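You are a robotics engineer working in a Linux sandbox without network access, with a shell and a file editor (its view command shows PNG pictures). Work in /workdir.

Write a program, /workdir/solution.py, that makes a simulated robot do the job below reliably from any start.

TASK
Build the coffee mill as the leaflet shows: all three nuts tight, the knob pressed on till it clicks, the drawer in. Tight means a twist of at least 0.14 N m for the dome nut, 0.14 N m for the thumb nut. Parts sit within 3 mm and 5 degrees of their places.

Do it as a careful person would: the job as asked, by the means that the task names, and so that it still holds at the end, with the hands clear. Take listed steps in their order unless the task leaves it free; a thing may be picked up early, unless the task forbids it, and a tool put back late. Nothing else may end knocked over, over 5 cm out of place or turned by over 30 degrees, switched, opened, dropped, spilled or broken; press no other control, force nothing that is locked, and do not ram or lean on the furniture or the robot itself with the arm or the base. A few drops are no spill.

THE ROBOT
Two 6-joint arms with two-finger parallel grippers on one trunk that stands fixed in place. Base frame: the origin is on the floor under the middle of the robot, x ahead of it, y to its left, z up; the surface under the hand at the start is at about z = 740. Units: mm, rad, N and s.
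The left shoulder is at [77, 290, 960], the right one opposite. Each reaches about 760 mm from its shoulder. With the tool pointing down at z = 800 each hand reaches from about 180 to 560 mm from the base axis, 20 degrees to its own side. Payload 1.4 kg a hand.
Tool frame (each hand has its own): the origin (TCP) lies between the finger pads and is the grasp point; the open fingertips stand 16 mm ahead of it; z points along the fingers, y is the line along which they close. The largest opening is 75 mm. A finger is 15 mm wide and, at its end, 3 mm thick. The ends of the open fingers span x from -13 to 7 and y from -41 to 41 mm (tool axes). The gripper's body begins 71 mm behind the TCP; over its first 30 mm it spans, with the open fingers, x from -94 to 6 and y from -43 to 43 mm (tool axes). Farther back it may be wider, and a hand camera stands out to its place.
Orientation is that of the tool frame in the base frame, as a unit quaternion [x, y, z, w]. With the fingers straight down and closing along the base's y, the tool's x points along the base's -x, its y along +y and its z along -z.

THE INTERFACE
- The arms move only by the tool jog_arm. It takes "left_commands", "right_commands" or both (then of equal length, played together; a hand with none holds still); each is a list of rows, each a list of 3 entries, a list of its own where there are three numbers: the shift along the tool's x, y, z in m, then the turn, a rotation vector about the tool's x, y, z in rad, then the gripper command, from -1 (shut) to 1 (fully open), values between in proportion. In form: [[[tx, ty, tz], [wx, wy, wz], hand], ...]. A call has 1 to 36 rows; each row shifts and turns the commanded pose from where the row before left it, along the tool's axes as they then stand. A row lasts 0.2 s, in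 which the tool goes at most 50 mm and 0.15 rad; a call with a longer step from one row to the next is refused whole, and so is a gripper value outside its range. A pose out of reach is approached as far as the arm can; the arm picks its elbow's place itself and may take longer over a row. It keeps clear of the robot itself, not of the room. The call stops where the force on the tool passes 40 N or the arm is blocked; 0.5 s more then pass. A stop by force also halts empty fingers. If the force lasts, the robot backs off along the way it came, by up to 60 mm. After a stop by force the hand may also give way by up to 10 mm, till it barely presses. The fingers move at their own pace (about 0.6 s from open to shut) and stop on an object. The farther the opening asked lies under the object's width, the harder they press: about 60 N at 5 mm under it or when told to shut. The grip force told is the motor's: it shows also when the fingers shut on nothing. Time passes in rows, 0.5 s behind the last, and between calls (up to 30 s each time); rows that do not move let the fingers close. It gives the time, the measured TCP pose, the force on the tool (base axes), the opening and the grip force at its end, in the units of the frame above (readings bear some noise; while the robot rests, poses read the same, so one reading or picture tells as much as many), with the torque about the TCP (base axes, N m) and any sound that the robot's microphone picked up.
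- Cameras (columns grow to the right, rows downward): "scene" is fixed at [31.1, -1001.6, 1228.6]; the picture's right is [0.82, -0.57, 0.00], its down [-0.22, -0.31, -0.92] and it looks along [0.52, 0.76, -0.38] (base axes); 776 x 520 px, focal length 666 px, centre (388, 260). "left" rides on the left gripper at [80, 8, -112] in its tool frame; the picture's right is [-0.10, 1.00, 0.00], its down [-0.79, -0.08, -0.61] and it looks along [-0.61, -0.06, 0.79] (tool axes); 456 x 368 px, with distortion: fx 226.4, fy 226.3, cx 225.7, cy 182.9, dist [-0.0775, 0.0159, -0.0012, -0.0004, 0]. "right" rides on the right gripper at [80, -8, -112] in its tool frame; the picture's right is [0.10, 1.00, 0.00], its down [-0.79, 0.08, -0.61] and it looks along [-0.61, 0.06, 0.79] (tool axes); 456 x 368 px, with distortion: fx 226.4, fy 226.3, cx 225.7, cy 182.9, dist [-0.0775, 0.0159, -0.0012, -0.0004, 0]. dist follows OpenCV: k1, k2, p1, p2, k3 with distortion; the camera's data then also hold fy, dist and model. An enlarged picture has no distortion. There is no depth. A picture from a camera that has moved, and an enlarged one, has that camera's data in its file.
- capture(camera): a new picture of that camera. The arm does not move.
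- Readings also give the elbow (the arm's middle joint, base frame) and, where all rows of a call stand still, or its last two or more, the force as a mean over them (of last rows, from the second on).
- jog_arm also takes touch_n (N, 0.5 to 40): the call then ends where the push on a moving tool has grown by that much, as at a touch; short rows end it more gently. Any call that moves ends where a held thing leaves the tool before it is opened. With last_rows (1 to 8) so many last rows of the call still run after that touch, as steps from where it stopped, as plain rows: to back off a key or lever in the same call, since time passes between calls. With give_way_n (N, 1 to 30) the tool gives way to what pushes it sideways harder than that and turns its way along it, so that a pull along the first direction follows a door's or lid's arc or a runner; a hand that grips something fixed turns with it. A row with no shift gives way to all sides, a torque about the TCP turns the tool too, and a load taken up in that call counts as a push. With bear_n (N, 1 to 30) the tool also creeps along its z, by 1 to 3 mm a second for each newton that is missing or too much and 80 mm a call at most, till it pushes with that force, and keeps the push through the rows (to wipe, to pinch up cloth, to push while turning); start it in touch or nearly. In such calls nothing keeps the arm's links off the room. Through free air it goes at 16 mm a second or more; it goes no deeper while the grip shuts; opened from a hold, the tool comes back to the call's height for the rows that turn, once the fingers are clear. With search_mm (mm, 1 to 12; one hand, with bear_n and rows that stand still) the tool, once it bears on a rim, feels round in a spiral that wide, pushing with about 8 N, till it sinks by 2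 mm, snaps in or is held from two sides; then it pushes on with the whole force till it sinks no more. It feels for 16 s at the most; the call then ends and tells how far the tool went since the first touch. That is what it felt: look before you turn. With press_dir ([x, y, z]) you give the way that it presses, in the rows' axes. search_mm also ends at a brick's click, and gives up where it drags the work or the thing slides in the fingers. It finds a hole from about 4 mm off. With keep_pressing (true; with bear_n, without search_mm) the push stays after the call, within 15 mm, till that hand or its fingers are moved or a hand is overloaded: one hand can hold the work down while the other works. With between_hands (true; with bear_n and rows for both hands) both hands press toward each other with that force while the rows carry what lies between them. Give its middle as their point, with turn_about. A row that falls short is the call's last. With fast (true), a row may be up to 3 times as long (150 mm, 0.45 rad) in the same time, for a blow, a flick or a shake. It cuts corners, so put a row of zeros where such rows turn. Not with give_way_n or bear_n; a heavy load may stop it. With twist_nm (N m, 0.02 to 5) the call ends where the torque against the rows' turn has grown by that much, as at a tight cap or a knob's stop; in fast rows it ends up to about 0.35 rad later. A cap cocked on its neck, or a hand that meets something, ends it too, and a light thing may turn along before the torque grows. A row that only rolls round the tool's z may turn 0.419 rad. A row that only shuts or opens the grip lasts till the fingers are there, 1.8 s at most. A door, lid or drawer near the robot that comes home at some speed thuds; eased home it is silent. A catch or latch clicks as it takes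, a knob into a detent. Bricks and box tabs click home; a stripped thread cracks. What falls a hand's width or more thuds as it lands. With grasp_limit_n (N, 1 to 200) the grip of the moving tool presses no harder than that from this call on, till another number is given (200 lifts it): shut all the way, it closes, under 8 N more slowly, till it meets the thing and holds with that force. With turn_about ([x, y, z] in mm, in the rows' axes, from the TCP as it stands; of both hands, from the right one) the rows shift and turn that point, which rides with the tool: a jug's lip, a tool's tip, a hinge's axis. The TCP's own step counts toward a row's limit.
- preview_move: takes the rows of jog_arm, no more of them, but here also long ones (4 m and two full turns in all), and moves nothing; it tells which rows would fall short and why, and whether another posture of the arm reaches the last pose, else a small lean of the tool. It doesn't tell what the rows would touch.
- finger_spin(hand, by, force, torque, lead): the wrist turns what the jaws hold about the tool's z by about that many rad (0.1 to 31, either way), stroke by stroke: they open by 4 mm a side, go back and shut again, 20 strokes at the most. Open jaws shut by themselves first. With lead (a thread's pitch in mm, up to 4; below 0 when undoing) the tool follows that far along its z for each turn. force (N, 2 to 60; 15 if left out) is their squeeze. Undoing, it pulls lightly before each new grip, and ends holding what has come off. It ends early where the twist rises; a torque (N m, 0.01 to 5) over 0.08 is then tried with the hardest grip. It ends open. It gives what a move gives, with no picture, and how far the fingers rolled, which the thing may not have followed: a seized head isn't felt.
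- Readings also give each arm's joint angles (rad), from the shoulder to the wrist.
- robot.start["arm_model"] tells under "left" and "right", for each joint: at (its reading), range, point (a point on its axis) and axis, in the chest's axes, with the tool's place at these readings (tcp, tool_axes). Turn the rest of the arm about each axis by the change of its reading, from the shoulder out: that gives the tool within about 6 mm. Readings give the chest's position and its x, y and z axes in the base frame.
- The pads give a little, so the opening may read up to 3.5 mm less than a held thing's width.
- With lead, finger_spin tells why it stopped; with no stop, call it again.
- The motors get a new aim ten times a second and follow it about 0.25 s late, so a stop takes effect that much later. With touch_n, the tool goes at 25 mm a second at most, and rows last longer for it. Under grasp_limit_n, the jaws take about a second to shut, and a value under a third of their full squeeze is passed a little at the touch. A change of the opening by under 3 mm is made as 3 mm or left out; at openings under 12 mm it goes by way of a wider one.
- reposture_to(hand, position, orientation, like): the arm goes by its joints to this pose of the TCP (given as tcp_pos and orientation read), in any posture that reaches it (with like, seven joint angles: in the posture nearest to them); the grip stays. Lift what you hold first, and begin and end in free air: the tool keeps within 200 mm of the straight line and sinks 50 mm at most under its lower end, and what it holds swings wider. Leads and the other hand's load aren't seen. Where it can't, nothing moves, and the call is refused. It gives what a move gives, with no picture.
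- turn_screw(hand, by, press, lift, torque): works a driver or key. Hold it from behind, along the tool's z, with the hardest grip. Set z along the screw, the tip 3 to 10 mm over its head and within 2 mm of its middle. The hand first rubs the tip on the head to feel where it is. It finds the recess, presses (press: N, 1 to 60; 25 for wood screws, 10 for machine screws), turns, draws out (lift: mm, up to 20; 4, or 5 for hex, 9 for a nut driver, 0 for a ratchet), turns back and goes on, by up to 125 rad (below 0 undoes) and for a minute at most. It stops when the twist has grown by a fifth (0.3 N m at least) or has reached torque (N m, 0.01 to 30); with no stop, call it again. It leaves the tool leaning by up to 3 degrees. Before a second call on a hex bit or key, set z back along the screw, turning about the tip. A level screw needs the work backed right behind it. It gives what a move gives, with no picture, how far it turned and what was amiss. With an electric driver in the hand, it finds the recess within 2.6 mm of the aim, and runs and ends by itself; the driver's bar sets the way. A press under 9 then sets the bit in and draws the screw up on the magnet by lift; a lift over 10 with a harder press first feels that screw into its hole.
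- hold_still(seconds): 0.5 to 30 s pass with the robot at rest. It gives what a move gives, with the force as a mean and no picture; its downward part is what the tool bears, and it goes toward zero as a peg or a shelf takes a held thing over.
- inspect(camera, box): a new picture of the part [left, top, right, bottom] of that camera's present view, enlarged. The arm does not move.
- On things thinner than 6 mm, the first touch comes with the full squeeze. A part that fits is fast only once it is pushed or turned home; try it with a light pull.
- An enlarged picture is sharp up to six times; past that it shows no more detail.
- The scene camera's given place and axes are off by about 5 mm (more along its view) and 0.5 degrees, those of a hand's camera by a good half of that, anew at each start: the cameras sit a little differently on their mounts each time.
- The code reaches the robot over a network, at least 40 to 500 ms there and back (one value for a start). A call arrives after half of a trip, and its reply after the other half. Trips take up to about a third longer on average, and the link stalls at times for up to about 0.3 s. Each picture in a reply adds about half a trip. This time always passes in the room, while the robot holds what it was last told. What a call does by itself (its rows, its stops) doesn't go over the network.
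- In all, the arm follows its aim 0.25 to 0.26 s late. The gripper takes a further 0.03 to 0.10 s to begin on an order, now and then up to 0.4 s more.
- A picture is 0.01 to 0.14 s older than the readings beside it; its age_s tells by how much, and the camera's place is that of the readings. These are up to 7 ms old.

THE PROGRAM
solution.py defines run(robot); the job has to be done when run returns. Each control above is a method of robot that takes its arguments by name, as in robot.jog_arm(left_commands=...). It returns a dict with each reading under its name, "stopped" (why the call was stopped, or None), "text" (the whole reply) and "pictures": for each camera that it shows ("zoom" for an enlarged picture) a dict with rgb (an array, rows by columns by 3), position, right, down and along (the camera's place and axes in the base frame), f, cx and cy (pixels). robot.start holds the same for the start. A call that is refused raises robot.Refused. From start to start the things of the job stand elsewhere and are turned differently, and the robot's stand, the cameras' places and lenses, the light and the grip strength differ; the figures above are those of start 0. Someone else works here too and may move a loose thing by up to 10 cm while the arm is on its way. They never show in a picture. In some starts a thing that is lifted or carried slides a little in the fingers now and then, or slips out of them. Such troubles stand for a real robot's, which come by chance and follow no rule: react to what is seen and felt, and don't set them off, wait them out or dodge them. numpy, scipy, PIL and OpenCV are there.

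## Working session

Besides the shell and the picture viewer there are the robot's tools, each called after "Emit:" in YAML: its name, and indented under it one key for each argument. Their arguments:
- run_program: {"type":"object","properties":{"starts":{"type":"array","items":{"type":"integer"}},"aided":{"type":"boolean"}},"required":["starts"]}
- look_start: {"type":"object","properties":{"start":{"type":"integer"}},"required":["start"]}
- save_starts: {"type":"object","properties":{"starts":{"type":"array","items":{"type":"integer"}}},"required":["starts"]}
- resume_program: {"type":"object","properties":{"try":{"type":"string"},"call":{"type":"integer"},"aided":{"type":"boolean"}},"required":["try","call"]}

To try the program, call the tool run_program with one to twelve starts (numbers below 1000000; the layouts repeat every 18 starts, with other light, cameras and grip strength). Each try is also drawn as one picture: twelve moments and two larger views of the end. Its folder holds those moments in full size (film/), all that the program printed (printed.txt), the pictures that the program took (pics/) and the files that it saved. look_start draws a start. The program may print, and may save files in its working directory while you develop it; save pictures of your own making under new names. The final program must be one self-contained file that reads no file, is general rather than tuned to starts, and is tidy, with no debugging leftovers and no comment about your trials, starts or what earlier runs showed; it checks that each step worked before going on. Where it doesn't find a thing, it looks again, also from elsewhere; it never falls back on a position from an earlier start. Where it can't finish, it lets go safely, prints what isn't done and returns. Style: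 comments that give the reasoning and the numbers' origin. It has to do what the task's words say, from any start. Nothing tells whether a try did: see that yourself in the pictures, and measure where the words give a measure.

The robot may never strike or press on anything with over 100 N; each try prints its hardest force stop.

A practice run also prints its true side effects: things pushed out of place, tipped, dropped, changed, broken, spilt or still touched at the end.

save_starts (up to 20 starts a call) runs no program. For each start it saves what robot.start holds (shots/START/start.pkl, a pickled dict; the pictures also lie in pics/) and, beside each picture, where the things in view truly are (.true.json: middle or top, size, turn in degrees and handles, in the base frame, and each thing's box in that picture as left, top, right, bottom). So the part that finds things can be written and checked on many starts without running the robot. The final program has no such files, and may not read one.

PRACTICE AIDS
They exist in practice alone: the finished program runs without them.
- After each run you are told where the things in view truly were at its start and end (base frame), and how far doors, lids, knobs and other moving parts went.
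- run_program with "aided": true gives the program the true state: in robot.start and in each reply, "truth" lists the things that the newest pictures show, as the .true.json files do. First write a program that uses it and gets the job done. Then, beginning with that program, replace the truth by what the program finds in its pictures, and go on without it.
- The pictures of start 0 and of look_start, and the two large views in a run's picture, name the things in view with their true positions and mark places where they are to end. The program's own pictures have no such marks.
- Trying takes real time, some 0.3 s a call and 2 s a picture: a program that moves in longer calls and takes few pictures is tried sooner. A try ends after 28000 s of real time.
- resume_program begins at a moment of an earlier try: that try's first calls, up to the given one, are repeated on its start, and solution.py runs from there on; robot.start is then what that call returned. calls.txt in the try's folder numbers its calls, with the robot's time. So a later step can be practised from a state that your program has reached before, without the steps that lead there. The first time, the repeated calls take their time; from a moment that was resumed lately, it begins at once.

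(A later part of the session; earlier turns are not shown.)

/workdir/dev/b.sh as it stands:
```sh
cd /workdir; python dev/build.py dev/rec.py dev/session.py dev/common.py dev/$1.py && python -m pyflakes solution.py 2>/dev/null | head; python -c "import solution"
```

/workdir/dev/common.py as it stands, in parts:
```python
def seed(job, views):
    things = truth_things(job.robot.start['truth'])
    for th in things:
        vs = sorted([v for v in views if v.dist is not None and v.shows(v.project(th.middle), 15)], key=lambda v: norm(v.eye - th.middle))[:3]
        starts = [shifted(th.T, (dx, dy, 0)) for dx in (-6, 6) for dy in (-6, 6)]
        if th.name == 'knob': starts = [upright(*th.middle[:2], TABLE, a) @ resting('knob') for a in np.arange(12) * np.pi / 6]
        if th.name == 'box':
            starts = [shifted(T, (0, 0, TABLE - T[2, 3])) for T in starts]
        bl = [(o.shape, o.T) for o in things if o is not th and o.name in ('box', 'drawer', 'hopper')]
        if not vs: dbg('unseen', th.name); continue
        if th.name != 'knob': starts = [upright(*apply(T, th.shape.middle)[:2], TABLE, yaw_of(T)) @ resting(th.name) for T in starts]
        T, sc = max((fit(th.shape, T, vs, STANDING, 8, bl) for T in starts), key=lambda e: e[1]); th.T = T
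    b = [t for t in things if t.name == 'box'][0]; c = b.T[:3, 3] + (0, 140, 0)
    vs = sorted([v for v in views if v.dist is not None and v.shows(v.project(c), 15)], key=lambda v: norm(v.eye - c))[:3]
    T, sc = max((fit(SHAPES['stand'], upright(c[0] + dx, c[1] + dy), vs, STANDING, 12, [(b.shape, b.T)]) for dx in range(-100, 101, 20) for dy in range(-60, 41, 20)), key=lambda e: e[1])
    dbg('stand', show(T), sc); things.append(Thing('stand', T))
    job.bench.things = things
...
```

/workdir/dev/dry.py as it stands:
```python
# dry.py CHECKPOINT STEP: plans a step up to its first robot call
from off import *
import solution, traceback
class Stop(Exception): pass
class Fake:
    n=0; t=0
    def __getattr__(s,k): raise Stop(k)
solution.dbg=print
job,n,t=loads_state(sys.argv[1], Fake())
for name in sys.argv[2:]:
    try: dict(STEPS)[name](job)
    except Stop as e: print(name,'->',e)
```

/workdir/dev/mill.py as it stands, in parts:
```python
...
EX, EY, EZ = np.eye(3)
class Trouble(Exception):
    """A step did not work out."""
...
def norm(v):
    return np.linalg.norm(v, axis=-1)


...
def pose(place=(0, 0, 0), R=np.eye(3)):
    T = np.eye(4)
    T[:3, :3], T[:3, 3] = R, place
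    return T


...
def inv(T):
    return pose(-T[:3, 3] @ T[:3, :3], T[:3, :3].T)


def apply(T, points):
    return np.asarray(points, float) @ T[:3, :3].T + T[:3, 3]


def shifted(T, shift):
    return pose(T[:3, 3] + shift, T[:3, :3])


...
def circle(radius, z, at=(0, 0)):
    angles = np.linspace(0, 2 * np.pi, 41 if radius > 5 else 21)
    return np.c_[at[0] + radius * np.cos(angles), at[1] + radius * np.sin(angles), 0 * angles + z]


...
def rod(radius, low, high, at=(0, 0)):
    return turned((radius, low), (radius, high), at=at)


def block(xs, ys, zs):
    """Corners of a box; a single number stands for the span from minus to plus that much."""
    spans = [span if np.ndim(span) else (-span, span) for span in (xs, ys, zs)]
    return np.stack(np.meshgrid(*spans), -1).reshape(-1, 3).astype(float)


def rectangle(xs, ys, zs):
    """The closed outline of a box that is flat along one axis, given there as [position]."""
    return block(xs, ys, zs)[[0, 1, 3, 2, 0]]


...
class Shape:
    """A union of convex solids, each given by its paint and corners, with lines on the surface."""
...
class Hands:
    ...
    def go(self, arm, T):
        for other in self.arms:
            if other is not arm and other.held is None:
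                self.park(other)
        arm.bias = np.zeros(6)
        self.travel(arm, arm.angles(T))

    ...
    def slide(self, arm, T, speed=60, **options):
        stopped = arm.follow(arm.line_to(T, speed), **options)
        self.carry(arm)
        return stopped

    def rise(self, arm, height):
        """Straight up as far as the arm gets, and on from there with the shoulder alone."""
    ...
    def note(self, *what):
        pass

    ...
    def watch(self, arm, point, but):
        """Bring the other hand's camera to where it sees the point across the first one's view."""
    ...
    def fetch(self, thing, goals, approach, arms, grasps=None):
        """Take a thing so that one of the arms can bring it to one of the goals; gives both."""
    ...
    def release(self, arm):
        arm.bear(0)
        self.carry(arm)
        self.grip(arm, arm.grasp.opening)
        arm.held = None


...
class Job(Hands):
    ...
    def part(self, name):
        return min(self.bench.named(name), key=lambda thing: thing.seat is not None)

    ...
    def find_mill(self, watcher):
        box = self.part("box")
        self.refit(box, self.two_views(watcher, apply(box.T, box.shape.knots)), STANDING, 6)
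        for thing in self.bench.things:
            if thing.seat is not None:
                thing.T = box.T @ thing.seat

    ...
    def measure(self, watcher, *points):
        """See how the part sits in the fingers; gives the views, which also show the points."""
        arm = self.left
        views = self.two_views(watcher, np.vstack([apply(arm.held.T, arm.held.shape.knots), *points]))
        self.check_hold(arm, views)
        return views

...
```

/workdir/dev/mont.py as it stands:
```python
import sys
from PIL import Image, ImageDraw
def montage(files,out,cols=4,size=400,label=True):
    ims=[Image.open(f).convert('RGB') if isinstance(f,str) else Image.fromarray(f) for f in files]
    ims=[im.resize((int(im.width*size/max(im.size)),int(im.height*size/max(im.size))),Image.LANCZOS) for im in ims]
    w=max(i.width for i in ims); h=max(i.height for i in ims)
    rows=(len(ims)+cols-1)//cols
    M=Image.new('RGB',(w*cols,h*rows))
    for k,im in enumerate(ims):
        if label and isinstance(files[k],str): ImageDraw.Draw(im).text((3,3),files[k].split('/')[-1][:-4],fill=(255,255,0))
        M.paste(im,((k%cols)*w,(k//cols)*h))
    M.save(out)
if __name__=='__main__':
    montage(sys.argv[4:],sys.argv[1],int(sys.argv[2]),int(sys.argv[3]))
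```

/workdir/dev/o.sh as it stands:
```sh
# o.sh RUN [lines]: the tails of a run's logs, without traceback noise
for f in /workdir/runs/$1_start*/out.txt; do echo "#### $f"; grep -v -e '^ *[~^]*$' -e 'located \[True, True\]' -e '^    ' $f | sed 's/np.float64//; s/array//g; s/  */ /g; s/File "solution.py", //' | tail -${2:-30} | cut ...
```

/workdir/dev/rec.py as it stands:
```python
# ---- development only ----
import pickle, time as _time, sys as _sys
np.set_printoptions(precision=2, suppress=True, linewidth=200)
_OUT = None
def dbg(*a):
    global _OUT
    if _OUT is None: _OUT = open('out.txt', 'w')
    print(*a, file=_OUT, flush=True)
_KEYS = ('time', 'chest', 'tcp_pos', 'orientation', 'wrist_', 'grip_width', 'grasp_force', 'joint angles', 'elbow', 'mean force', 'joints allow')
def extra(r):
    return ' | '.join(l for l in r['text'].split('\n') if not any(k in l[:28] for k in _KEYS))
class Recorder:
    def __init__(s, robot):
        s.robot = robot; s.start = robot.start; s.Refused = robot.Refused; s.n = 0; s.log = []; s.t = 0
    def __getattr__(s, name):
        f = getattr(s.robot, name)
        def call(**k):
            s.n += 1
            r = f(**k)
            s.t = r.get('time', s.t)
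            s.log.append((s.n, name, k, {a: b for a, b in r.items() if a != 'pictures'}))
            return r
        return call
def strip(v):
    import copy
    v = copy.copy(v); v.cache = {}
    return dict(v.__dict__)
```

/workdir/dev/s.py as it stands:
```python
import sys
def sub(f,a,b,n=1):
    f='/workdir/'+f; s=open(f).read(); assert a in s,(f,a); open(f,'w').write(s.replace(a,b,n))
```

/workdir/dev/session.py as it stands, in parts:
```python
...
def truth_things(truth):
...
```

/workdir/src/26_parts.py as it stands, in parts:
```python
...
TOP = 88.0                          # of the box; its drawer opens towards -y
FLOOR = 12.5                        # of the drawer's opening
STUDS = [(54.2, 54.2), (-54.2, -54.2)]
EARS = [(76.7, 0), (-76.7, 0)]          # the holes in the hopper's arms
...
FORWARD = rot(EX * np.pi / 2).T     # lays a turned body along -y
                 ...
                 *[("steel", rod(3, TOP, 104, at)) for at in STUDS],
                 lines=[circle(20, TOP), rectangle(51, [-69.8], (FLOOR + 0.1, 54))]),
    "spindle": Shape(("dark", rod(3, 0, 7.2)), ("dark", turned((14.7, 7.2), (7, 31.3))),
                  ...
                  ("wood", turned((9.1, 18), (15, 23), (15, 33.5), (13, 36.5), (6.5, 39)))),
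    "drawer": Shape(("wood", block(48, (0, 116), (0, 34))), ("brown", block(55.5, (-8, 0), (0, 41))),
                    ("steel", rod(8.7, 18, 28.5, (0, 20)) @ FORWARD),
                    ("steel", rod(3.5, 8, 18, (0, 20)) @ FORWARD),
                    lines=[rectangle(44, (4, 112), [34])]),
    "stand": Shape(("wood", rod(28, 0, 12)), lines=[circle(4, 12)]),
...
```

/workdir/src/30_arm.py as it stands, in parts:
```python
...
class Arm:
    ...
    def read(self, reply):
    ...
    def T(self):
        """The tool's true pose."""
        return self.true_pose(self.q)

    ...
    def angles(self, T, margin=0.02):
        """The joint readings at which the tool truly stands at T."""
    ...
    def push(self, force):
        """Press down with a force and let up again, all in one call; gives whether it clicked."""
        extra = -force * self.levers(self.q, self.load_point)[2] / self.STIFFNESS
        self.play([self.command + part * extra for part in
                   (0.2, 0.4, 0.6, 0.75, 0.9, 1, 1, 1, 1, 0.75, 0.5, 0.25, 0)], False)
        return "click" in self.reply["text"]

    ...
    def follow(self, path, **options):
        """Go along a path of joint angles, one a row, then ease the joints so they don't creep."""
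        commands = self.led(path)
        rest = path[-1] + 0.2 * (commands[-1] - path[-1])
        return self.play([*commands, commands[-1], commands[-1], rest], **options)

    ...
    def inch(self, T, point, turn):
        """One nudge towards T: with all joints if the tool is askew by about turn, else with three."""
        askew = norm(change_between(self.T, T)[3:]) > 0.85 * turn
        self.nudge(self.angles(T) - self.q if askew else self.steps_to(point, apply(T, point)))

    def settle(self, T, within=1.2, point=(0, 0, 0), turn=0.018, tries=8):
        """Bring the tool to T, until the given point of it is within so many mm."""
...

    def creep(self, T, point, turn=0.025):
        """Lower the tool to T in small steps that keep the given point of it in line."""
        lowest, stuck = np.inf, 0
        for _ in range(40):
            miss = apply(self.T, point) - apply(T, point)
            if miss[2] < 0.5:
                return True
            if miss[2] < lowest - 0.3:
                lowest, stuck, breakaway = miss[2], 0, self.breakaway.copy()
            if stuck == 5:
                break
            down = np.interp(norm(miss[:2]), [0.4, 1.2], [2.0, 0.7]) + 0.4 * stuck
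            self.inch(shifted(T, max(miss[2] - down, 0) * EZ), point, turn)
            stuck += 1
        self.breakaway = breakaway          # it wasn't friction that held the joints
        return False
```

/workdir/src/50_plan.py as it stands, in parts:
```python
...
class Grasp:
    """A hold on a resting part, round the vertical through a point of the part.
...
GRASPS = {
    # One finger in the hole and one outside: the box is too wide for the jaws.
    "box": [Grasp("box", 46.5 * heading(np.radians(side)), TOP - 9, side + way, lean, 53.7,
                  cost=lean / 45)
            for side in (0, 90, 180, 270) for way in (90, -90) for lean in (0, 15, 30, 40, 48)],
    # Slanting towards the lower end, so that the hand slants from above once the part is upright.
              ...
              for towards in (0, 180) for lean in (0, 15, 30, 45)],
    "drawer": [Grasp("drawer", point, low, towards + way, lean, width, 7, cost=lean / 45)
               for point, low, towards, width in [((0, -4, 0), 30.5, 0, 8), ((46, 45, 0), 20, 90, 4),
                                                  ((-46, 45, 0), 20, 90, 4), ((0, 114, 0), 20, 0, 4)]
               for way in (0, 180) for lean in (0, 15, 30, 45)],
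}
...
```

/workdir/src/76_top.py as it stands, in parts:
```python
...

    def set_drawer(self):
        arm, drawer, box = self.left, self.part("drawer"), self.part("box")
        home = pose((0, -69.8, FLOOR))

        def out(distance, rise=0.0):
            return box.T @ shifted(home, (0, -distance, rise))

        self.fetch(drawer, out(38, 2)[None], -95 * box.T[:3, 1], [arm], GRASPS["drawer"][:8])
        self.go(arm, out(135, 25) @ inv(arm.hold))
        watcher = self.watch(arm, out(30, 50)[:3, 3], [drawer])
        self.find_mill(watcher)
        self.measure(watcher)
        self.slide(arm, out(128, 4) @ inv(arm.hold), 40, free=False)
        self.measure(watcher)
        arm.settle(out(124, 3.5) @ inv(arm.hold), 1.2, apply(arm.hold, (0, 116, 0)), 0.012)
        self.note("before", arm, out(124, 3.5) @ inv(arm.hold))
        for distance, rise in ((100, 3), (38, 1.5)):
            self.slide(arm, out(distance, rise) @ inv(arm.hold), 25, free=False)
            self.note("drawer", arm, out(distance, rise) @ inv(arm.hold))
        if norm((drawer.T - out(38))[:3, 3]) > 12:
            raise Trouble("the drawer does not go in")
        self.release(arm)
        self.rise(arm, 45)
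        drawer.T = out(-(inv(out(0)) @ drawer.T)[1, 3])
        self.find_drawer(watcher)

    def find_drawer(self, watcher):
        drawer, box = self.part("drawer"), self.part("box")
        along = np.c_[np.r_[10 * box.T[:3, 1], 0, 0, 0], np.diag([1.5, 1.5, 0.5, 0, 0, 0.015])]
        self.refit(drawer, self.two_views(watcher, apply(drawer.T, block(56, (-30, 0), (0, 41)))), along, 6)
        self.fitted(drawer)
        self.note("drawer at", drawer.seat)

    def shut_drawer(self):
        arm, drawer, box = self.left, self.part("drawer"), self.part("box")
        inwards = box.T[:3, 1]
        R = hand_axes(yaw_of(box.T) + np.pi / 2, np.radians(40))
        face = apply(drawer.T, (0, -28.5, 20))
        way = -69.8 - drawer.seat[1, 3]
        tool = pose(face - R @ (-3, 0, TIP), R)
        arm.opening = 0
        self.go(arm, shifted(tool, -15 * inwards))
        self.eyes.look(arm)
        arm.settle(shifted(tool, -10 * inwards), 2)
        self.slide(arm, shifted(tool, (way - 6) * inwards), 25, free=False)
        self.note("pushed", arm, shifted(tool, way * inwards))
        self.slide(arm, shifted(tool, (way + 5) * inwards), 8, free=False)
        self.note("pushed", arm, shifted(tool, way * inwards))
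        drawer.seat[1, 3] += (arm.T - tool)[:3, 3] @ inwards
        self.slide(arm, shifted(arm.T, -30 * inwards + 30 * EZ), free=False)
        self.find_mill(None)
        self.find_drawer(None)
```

View /workdir/v/a.png

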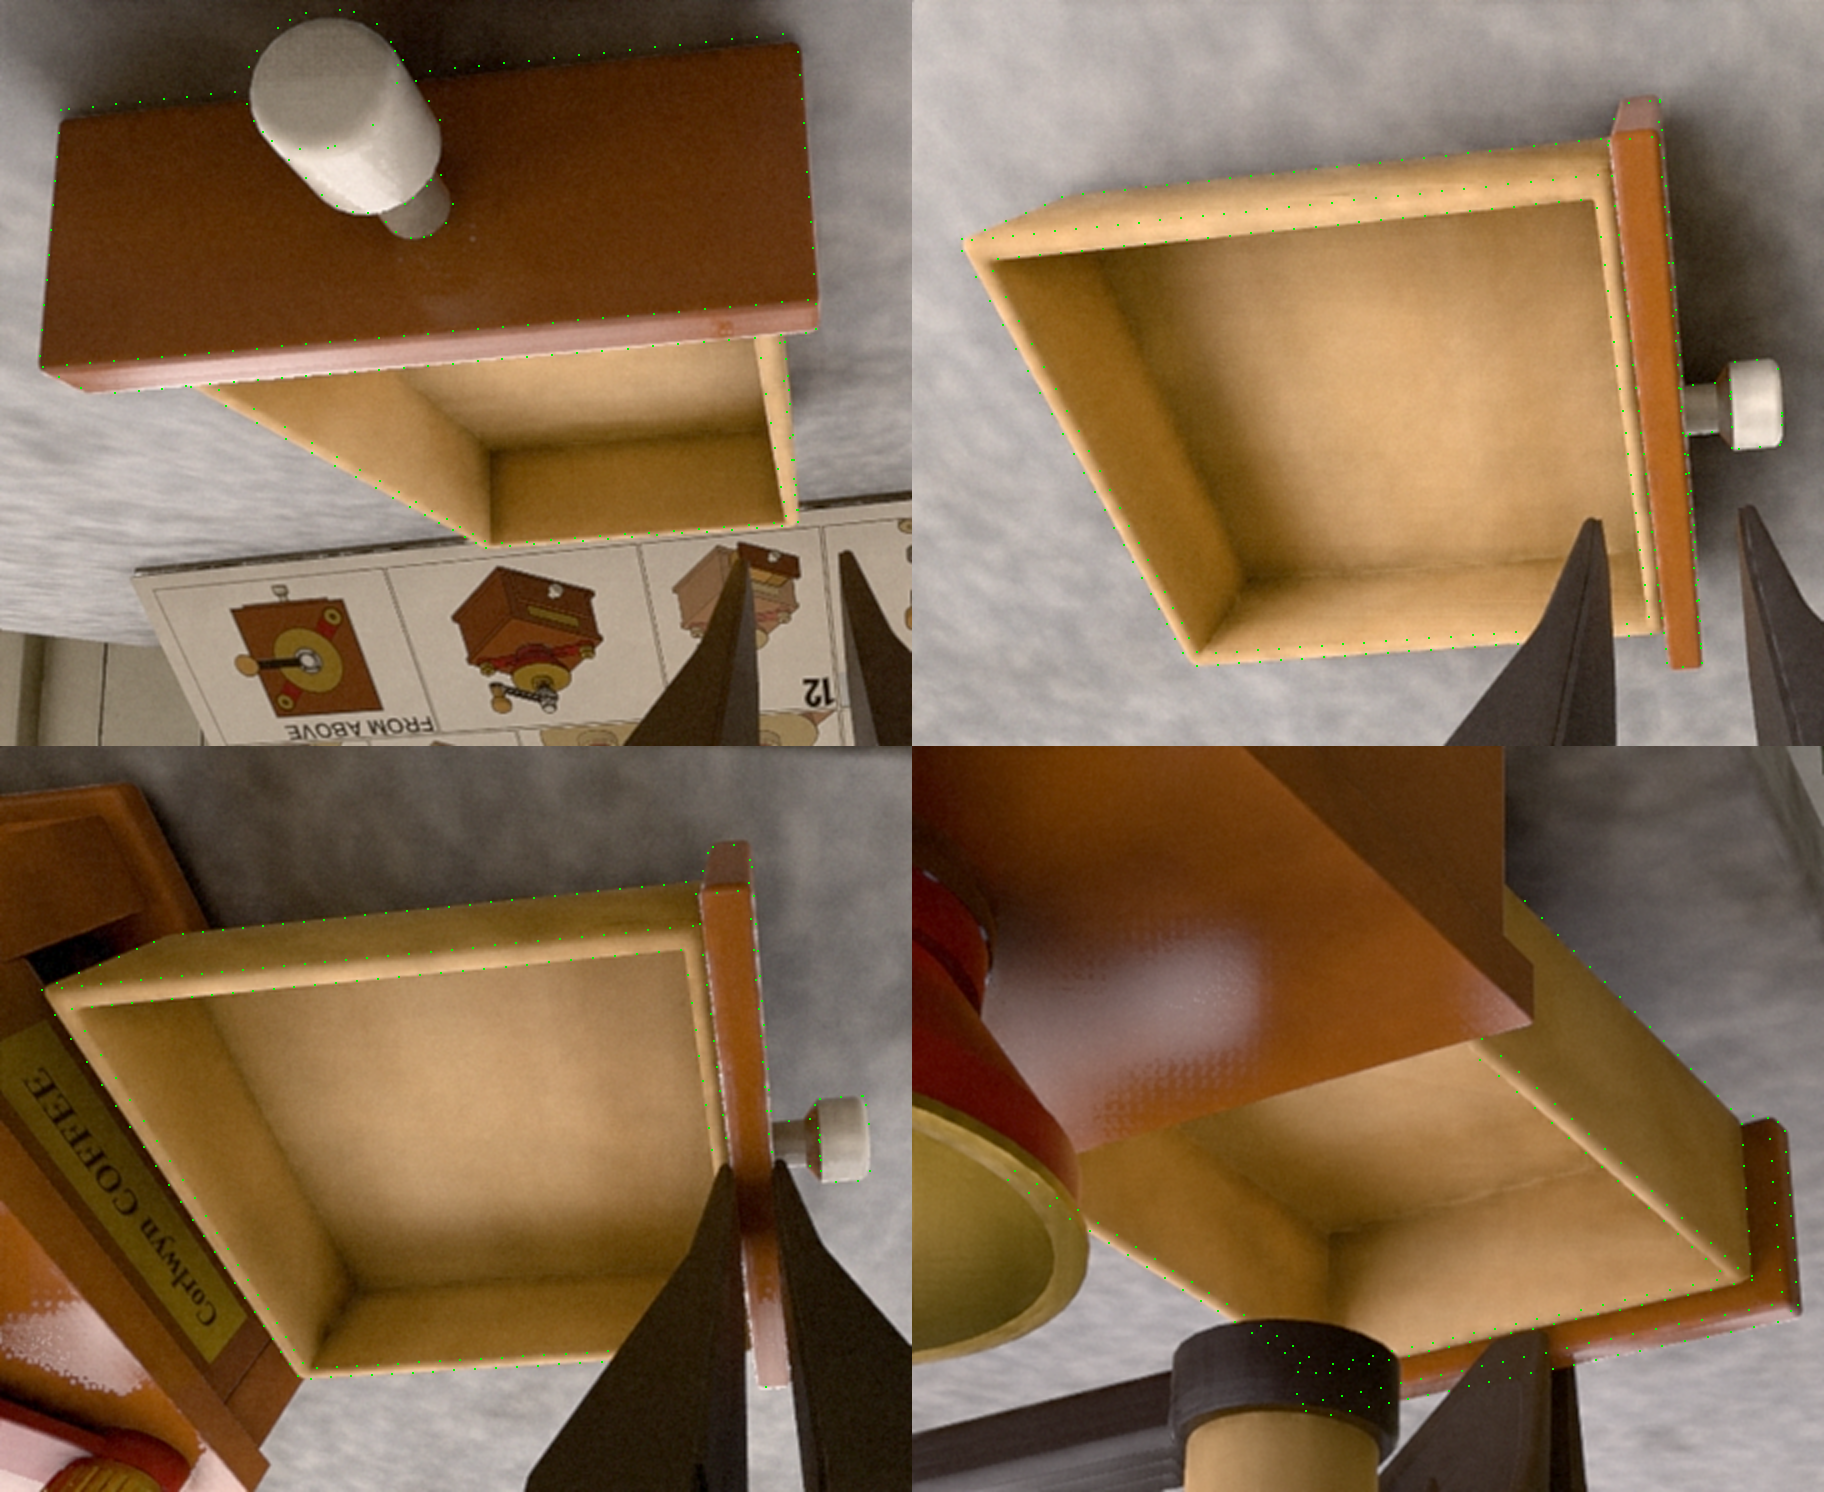

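```bash
cd /workdir; export OMP_NUM_THREADS=1 OPENBLAS_NUM_THREADS=1; cat > /tmp/p.py <<'E'
import sys; sys.path.insert(0,'dev')
from s import sub
f='src/26_parts.py'
sub(f,'''                 lines=[circle(20, TOP), rectangle(51, [-69.8], (FLOOR + 0.1, 54))]),''',
'''                 lines=[circle(20, TOP), rectangle(51.2, [-69.8], (FLOOR + 0.1, 51)),
                        rectangle(40.5, [-69.8], (55.4, 72.8))]),''')
sub(f,'''Shape(("wood", block(48, (0, 116), (0, 34))), ("brown", block(55.5, (-8, 0), (0, 41))),
                    ("steel", rod(8.7, 18, 28.5, (0, 20)) @ FORWARD),
                    ("steel", rod(3.5, 8, 18, (0, 20)) @ FORWARD),
                    lines=[rectangle(44, (4, 112), [34])]),''','''Shape(("wood", block(49.4, (0, DEPTH), (0, 35.2))), ("brown", block(55.2, (-8, 0), (1.2, 41))),
                    ("steel", rod(8.8, 18, 28, (0, 21.5)) @ FORWARD),
                    ("steel", rod(5, 8, 18, (0, 21.5)) @ FORWARD),
                    lines=[rectangle(45.8, (3.6, DEPTH - 3.6), [35.2])]),''')
sub(f,'''STUDS = [''','''DEPTH = 116.0                       # of the drawer, behind its panel
STUDS = [''')
f='src/50_plan.py'
sub(f,'''    "drawer": [Grasp("drawer", point, low, towards + way, lean, width, 7, cost=lean / 45)
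               for point, low, towards, width in [((0, -4, 0), 30.5, 0, 8), ((46, 45, 0), 20, 90, 4),
                                                  ((-46, 45, 0), 20, 90, 4), ((0, 114, 0), 20, 0, 4)]
               for way in (0, 180) for lean in (0, 15, 30, 45)],''','''    # By one of the walls; the front one is taken beside its knob.
    "drawer": [Grasp("drawer", (x, y, 0), 23, towards + way, lean, width, 7, cost=lean / 45)
               for x, y, towards, width in [(24, -2.2, 0, 11.6), (-24, -2.2, 0, 11.6), (47.6, 45, 90, 4),
                                            (-47.6, 45, 90, 4), (0, DEPTH - 1.8, 0, 4)]
               for way in (0, 180) for lean in (0, 15, 30, 45)],''')
f='src/30_arm.py'
sub(f,'''return "click" in self.reply["text"]''','''return any(sound in self.reply["text"] for sound in ("click", "snap"))''')
sub(f,'''    def creep(self, T, point, turn=0.025):
        """Lower the tool to T in small steps that keep the given point of it in line."""
        lowest, stuck = np.inf, 0
        for _ in range(40):
            miss = apply(self.T, point) - apply(T, point)
            if miss[2] < 0.5:
                return True
            if miss[2] < lowest - 0.3:
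                lowest, stuck, breakaway = miss[2], 0, self.breakaway.copy()
            if stuck == 5:
                break
            down = np.interp(norm(miss[:2]), [0.4, 1.2], [2.0, 0.7]) + 0.4 * stuck
            self.inch(shifted(T, max(miss[2] - down, 0) * EZ), point, turn)
''','''    def creep(self, T, point, turn=0.025, way=-EZ):
        """Bring the tool to T in small steps that keep the given point of it in line with the way."""
        least, stuck = np.inf, 0
        for _ in range(40):
            miss = apply(T, point) - apply(self.T, point)
            left = miss @ way
            if left < 0.5:
                return True
            if left < least - 0.3:
                least, stuck, breakaway = left, 0, self.breakaway.copy()
            if stuck == 5:
                break
            step = np.interp(norm(miss - left * way), [0.4, 1.2], [2.0, 0.7]) + 0.4 * stuck
            self.inch(shifted(T, -max(left - step, 0) * way), point, turn)
''')
f='src/76_top.py'
s=open(f).read()
a=s.index('    def set_drawer'); b=s.index('    def find_drawer')
s=s[:a]+'''    def pulled_out(self, distance, rise=0.0):
        """The drawer's pose when it stands out of the box by so much."""
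        return self.part("box").T @ pose((0, -69.8 - distance, FLOOR + rise))

    def set_drawer(self):
        """Into its opening, which leaves 1.4 mm to each side and 3 mm above, as far as the hand can go."""
        arm, drawer, box = self.left, self.part("drawer"), self.part("box")

        def tool(distance, rise=1.5):
            return self.pulled_out(distance, rise) @ inv(arm.hold)

        self.fetch(drawer, self.pulled_out(38, 2)[None], -95 * box.T[:3, 1], [arm], GRASPS["drawer"][:16])
        self.go(arm, tool(DEPTH + 20, 20))
        watcher = self.watch(arm, self.pulled_out(30, 50)[:3, 3], [drawer])
        for radius in (3, 6, 9):
            self.find_mill(watcher)
            self.measure(watcher)
            self.slide(arm, tool(DEPTH + 10, 3), 40, free=False)
            self.measure(watcher)
            end, (across, inwards, _) = apply(arm.hold, (0, DEPTH, 0)), box.T[:3, :3].T
            arm.settle(tool(DEPTH + 5), 0.7, end, 0.012)
            self.note("before", arm, tool(DEPTH + 5))
            if not arm.creep(tool(DEPTH - 5), end, 0.02, inwards):
                self.note("stuck", arm, tool(DEPTH - 5))
                arm.follow([arm.angles(shifted(tool(DEPTH - 9), radius * (angle < 7) * (
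                    across * np.cos(angle) + EZ * np.sin(angle) / 2)), 0.0)
                            for angle in np.arange(0, 8, 0.7)], free=False)
            self.note("drawer", arm, tool(DEPTH - 5))
            if (arm.T - tool(DEPTH))[:3, 3] @ inwards > 3:
                break
            self.slide(arm, tool(DEPTH + 15, 4), 30, free=False)
        else:
            raise Trouble("the drawer does not go in")
        for distance in (90, 64, 38):
            self.slide(arm, tool(distance), 25, free=False)
            self.note("drawer", arm, tool(distance))
            if norm((arm.T - tool(distance))[:3, 3]) > 14:
                raise Trouble("the drawer jams")
        self.release(arm)
        self.rise(arm, 45)
        drawer.T = self.pulled_out(-(inv(self.pulled_out(0)) @ drawer.T)[1, 3])
        self.find_drawer(watcher)

'''+s[b:]
open(f,'w').write(s)
E
python /tmp/p.py; sed -i 's/apply(drawer.T, (0, -28.5, 20))/apply(drawer.T, (0, -28, 21.5))/' src/76_top.py; sh dev/b.sh e8; python dev/dry.py runs/037_start7/ck_1120_press.pkl drawer
```

```text
[0 0s] plan drawer 11 6 relay (np.float64(2.84), 'left', 27, array([525.82, -82.51, 740.  , -91.94,   0.  ]), '->', array([376., 420., 740., -90.,   0.])) cpu 1
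drawer -> jog_arm
```

Emit:
resume_program:
  try: "037_start7"
  call: 1120
  aided: true

```text
start 7: the program ran to its end; ended at 1798 s after 88 calls; force stops 0; side effects: none; picture: runs/039_start7/film.png
truly, at the start (base frame, mm): mill box middle [542.0, 114.0, 792.0], turned -156.0 degrees; burr spindle middle [321.0, 416.0, 749.0], turned 124.0 degrees; ring burr middle [317.0, 269.0, 756.0], turned 11.0 degrees; mill hopper middle [566.0, 450.0, 771.0], turned 81.0 degrees; hopper lid middle [363.0, 526.0, 748.0], turned 166.0 degrees; spacer sleeve middle [488.0, 302.0, 746.0], turned 36.0 degrees; grind setting ring middle [374.0, -39.0, 744.0], turned 65.0 degrees; mill crank middle [412.0, -155.0, 752.0], turned 141.0 degrees; grounds drawer middle [569.0, -87.0, 760.0], turned -93.0 degrees; thumb nut middle [382.0, 119.0, 746.0], turned 59.0 degrees; thumb nut middle [337.0, 132.0, 746.0], turned 69.0 degrees; dome nut middle [302.0, -209.0, 749.0], turned 65.0 degrees; crank knob middle [389.0, -268.0, 753.0], turned 171.0 degrees
truly, at the end (base frame, mm): mill box middle [350.0, 92.0, 792.0], turned -172.0 degrees; mill hopper middle [350.0, 92.0, 860.0], turned 53.0 degrees; hopper lid middle [350.0, 92.0, 881.0], turned 38.0 degrees; mill crank middle [307.0, 84.0, 922.0], turned -171.0 degrees; grounds drawer middle [347.0, 118.0, 772.0], turned -172.0 degrees; thumb nut middle [303.0, 31.0, 842.0], turned -13.0 degrees; thumb nut middle [396.0, 153.0, 842.0], turned -167.0 degrees; crank knob middle [265.0, 77.0, 937.0], turned -149.0 degrees
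```

```bash
cd /workdir; sh dev/o.sh 039 30 170; ls runs/039_start7/snaps | tail -5
```

```text
#### /workdir/runs/039_start7/out.txt
[1123 1686s] refit drawer 0.6 [-0.37 -1.03 0. 0. 0. -0.8 ] at [525.45 -83.55 740. -92.74 0. ] snap 1
[1128 1694s] shut left [ 0.46 -0.19 0.77 -0.23 0.22 0.03] F [-1.1 1.3 0.3] w 3.0 
[1129 1694s] borne left [ -0.12 -0.29 -39.91 -0.01 -0.02 -0.02] F [ 0.1 0.9 -0.9] w 3.0 
[1130 1696s] lifted left [-0.5 -0.37 -5.99 0.28 0.48 -0.09] F [ 3. -1.7 -1.8] w 3.0 
[1138 1710s] down left [ 1.41 -0.45 -0.48 -0.12 -0.28 -0.07] F [-0.9 -0.2 0.7] w 3.0 
[1142 1714s] refit drawer 0.64 [-0.5 0.54 0. 0. 0. -0.01] at [376.9 420.22 740. -90.01 0. ] snap 2
[1142 1714s] plan drawer 25 6 direct ((1.18), 'left', 12, ([376.9 , 420.22, 740. , -90.01, 0. ]), '->', ([ 335.21, 201.03, 754.5 , -172.31, 0. ])) cpu 2
[1145 1719s] refit drawer 0.54 [ 0.35 -0.76 0. 0. 0. -0.02] at [377.25 419.46 740. -90.03 0. ] snap 3
[1151 1728s] shut left [-0.18 -0.3 0.16 -0.01 -0.38 0.13] F [-1.2 -0.5 0.4] w 11.3 
[1152 1728s] borne left [ 0.16 -0.15 -40. -0.05 -0.03 0.09] F [-0.3 0.3 0.1] w 11.3 
[1153 1730s] lifted left [-0.38 -0.4 0.52 -0.05 -0.02 0.12] F [-0.5 -0.2 -0.7] w 11.1 
[1159 1740s] refit box 0.57 [ 0.26 0.05 0. 0. 0. -0.01] at [ 349.9 94.25 740. -172.32 0. ] snap 4
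[1163 1740s] refit drawer 0.56 [-0.08 -0.02 -0.48 0.14 0.13 0.08] at [ 321.15 297.34 772.44 -171.96 0.24] snap 6
[1168 1744s] refit drawer 0.54 [-0.18 0.31 0.61 0.15 0.18 -0. ] at [ 321.9 289.24 754.44 -171.96 0.65] snap 8
[1171 1748s] before left [-0.77 0.12 0.48 0.1 0.19 0.26] F [ 1.2 0.4 -1.5] w 11.1 
[1182 1759s] drawer left [-1.53 -1.43 -1.86 0.19 0.45 -0.06] F [-0.1 0.5 0.1] w 11.1 
[1183 1761s] drawer left [-0.23 2.03 -0.9 0.2 0.09 0.39] F [-1.5 1.3 -0.7] w 11.1 
[1184 1764s] drawer left [-1.03 1. -1.07 0.23 0.18 0.36] F [-0.7 -0.5 -1. ] w 11.1 
[1185 1766s] drawer left [-0.7 0.81 -0.92 0.24 0.22 0.5 ] F [-1.3 0.4 -1.1] w 11.1 
[1192 1770s] refit drawer 0.69 [ 0.28 -0.27 -0.19 0. 0. 0.45] at [ 335.66 201.6 752.31 -171.88 0. ] snap 10
[1192 1770s] drawer at [ -0.24 -108.29 12.31 0.45 0. ]
== checkpoint drawer: call 1193 t=1772.5 cpu=5
[1201 1791s] pushed left [-0.17 6.83 0.61 -0.13 -0.57 0.32] F [-0.3 0.5 0.4] w 0.0 
[1202 1794s] pushed left [ 1.06 3.2 -3.67 1.7 0.27 1.08] F [-0.3 3. 0.1] w 0.0 
[1204 1796s] located [True]
[1205 1796s] refit box 0.84 [-0.06 0.11 0. 0. 0. 0.35] at [ 349.84 94.35 740. -171.97 0. ] snap 12
[1206 1796s] located [True]
[1207 1796s] refit drawer 0.53 [ 1.22 0.13 0.91 0. 0. -0.71] at [ 341.12 166.63 753.22 -172.23 0. ] snap 13
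[1207 1796s] drawer at [ -1.47 -72.79 13.22 -0.27 0. ]
== checkpoint shut: call 1208 t=1797.9 cpu=6
009_drawer.jpg
010_drawer.jpg
011_drawer.jpg
012_box.jpg
013_drawer.jpg
```

View /workdir/runs/039_start7/film.png

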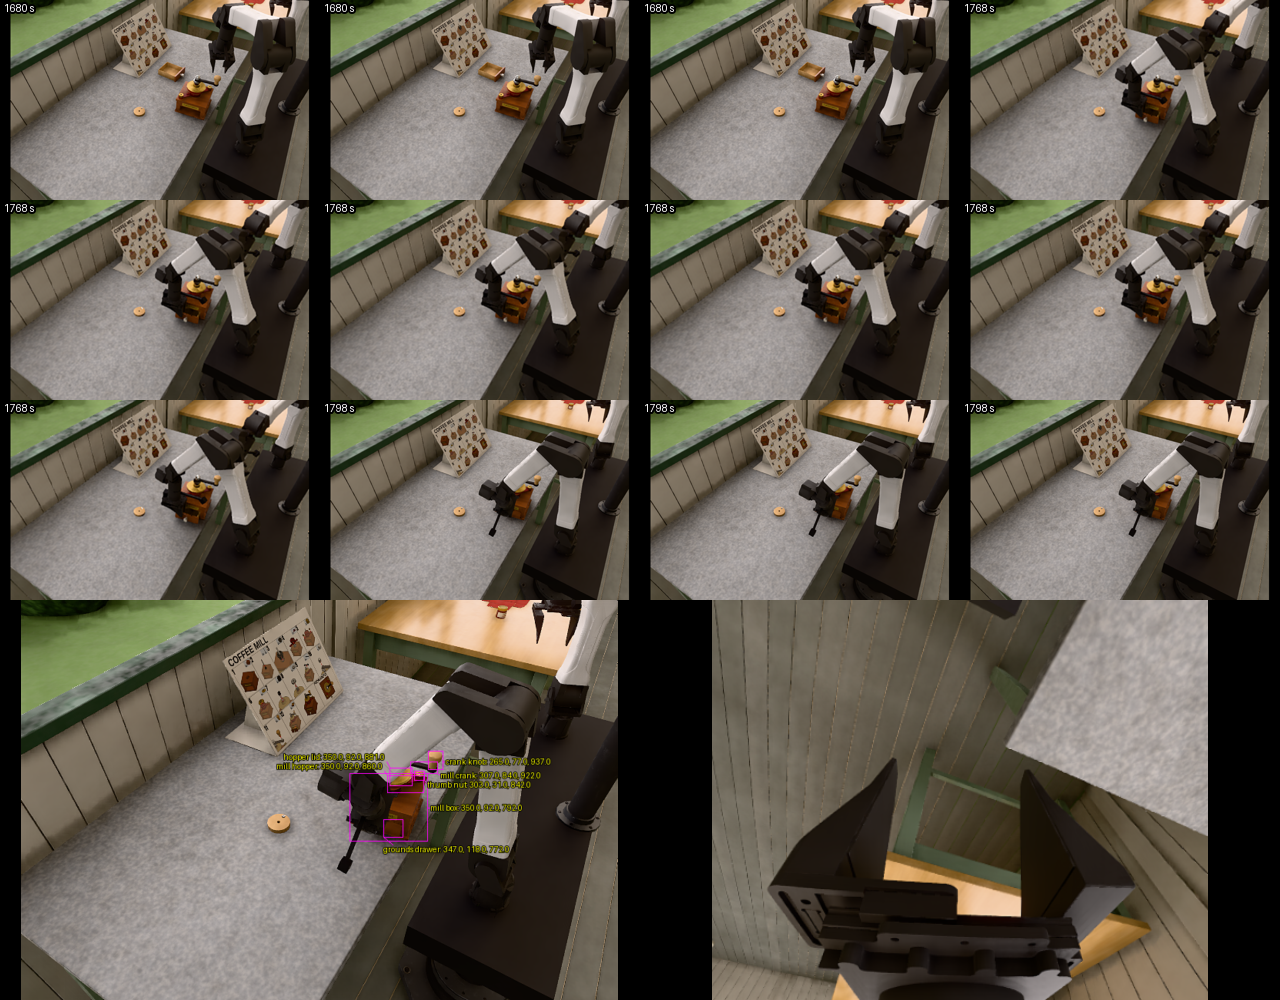

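```bash
cd /workdir; python dev/mont.py v/a.png 2 800 runs/039_start7/snaps/01[0-3]*.jpg
```

```text
(no output)
```

View /workdir/v/a.png

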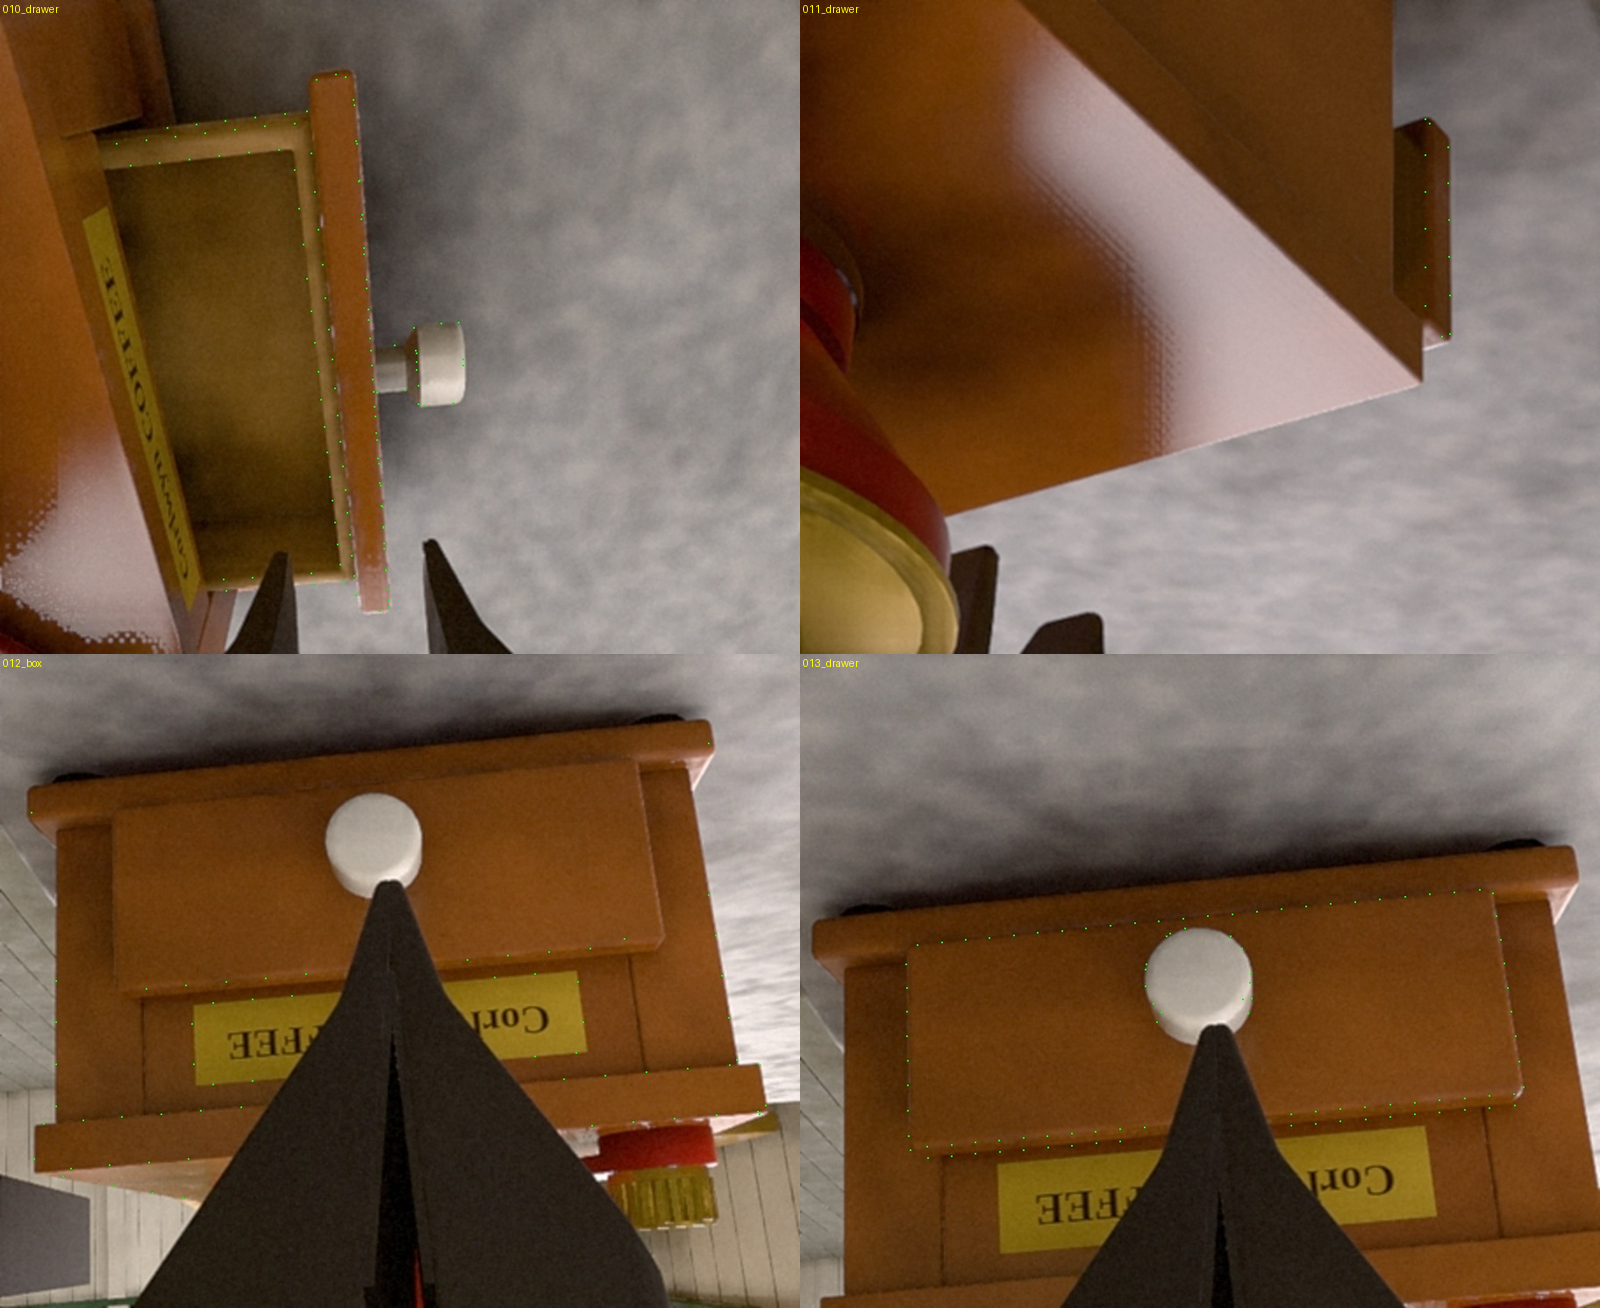

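```bash
cd /workdir; export OMP_NUM_THREADS=1 OPENBLAS_NUM_THREADS=1; cat > /tmp/p.py <<'E'
import sys; sys.path.insert(0,'dev')
from s import sub
f='dev/session.py'
sub(f,"things = truth_things(job.robot.start['truth'])","things = truth_things(sum([e[3].get('truth') or [] for e in job.robot.log], list(job.robot.start['truth'])))\n    pickle.dump(([strip(v) for v in views], strip(job.eyes.scene), [(t.name, t.T) for t in things]), open('views.pkl', 'wb'))")
E
python /tmp/p.py; echo "STEPS = []" > dev/e11.py; sh dev/b.sh e11; df -h /workdir | tail -1; free -m; du -sh runs
```

```text
/dev/vda        252G  3.3G   78G   4% /
               total        used        free      shared  buff/cache   available
Mem:            3984         374        3521          13         312        3610
Swap:              0           0           0
1.5G	runs
Traceback (most recent call last):
  File "/tmp/p.py", line 4, in <module>
    sub(f,"things = truth_things(job.robot.start['truth'])","things = truth_things(sum([e[3].get('truth') or [] for e in job.robot.log], list(job.robot.start['truth'])))\n    pickle.dump(([strip(v) for v in views], strip(job.eyes.scene), [(t.name, t.T) for t in things]), open('views.pkl', 'wb'))")
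    ~~~^^^^^^^^^^^^^^^^^^^^^^^^^^^^^^^^^^^^^^^^^^^^^^^^^^^^^^^^^^^^^^^^^^^^^^^^^^^^^^^^^^^^^^^^^^^^^^^^^^^^^^^^^^^^^^^^^^^^^^^^^^^^^^^^^^^^^^^^^^^^^^^^^^^^^^^^^^^^^^^^^^^^^^^^^^^^^^^^^^^^^^^^^^^^^^^^^^^^^^^^^^^^^^^^^^^^^^^^^^^^^^^^^^^^^^^^^^^^^^^^^^^^^^^^^^^^^^^^^^^^^^^^^^^^^^^^^^^^^^^^^^^^^^^^^^^
  File "/workdir/dev/s.py", line 3, in sub
    f='/workdir/'+f; s=open(f).read(); assert a in s,(f,a); open(f,'w').write(s.replace(a,b,n))
                                              ^^^^^^
AssertionError: ('/workdir/dev/session.py', "things = truth_things(job.robot.start['truth'])")
```

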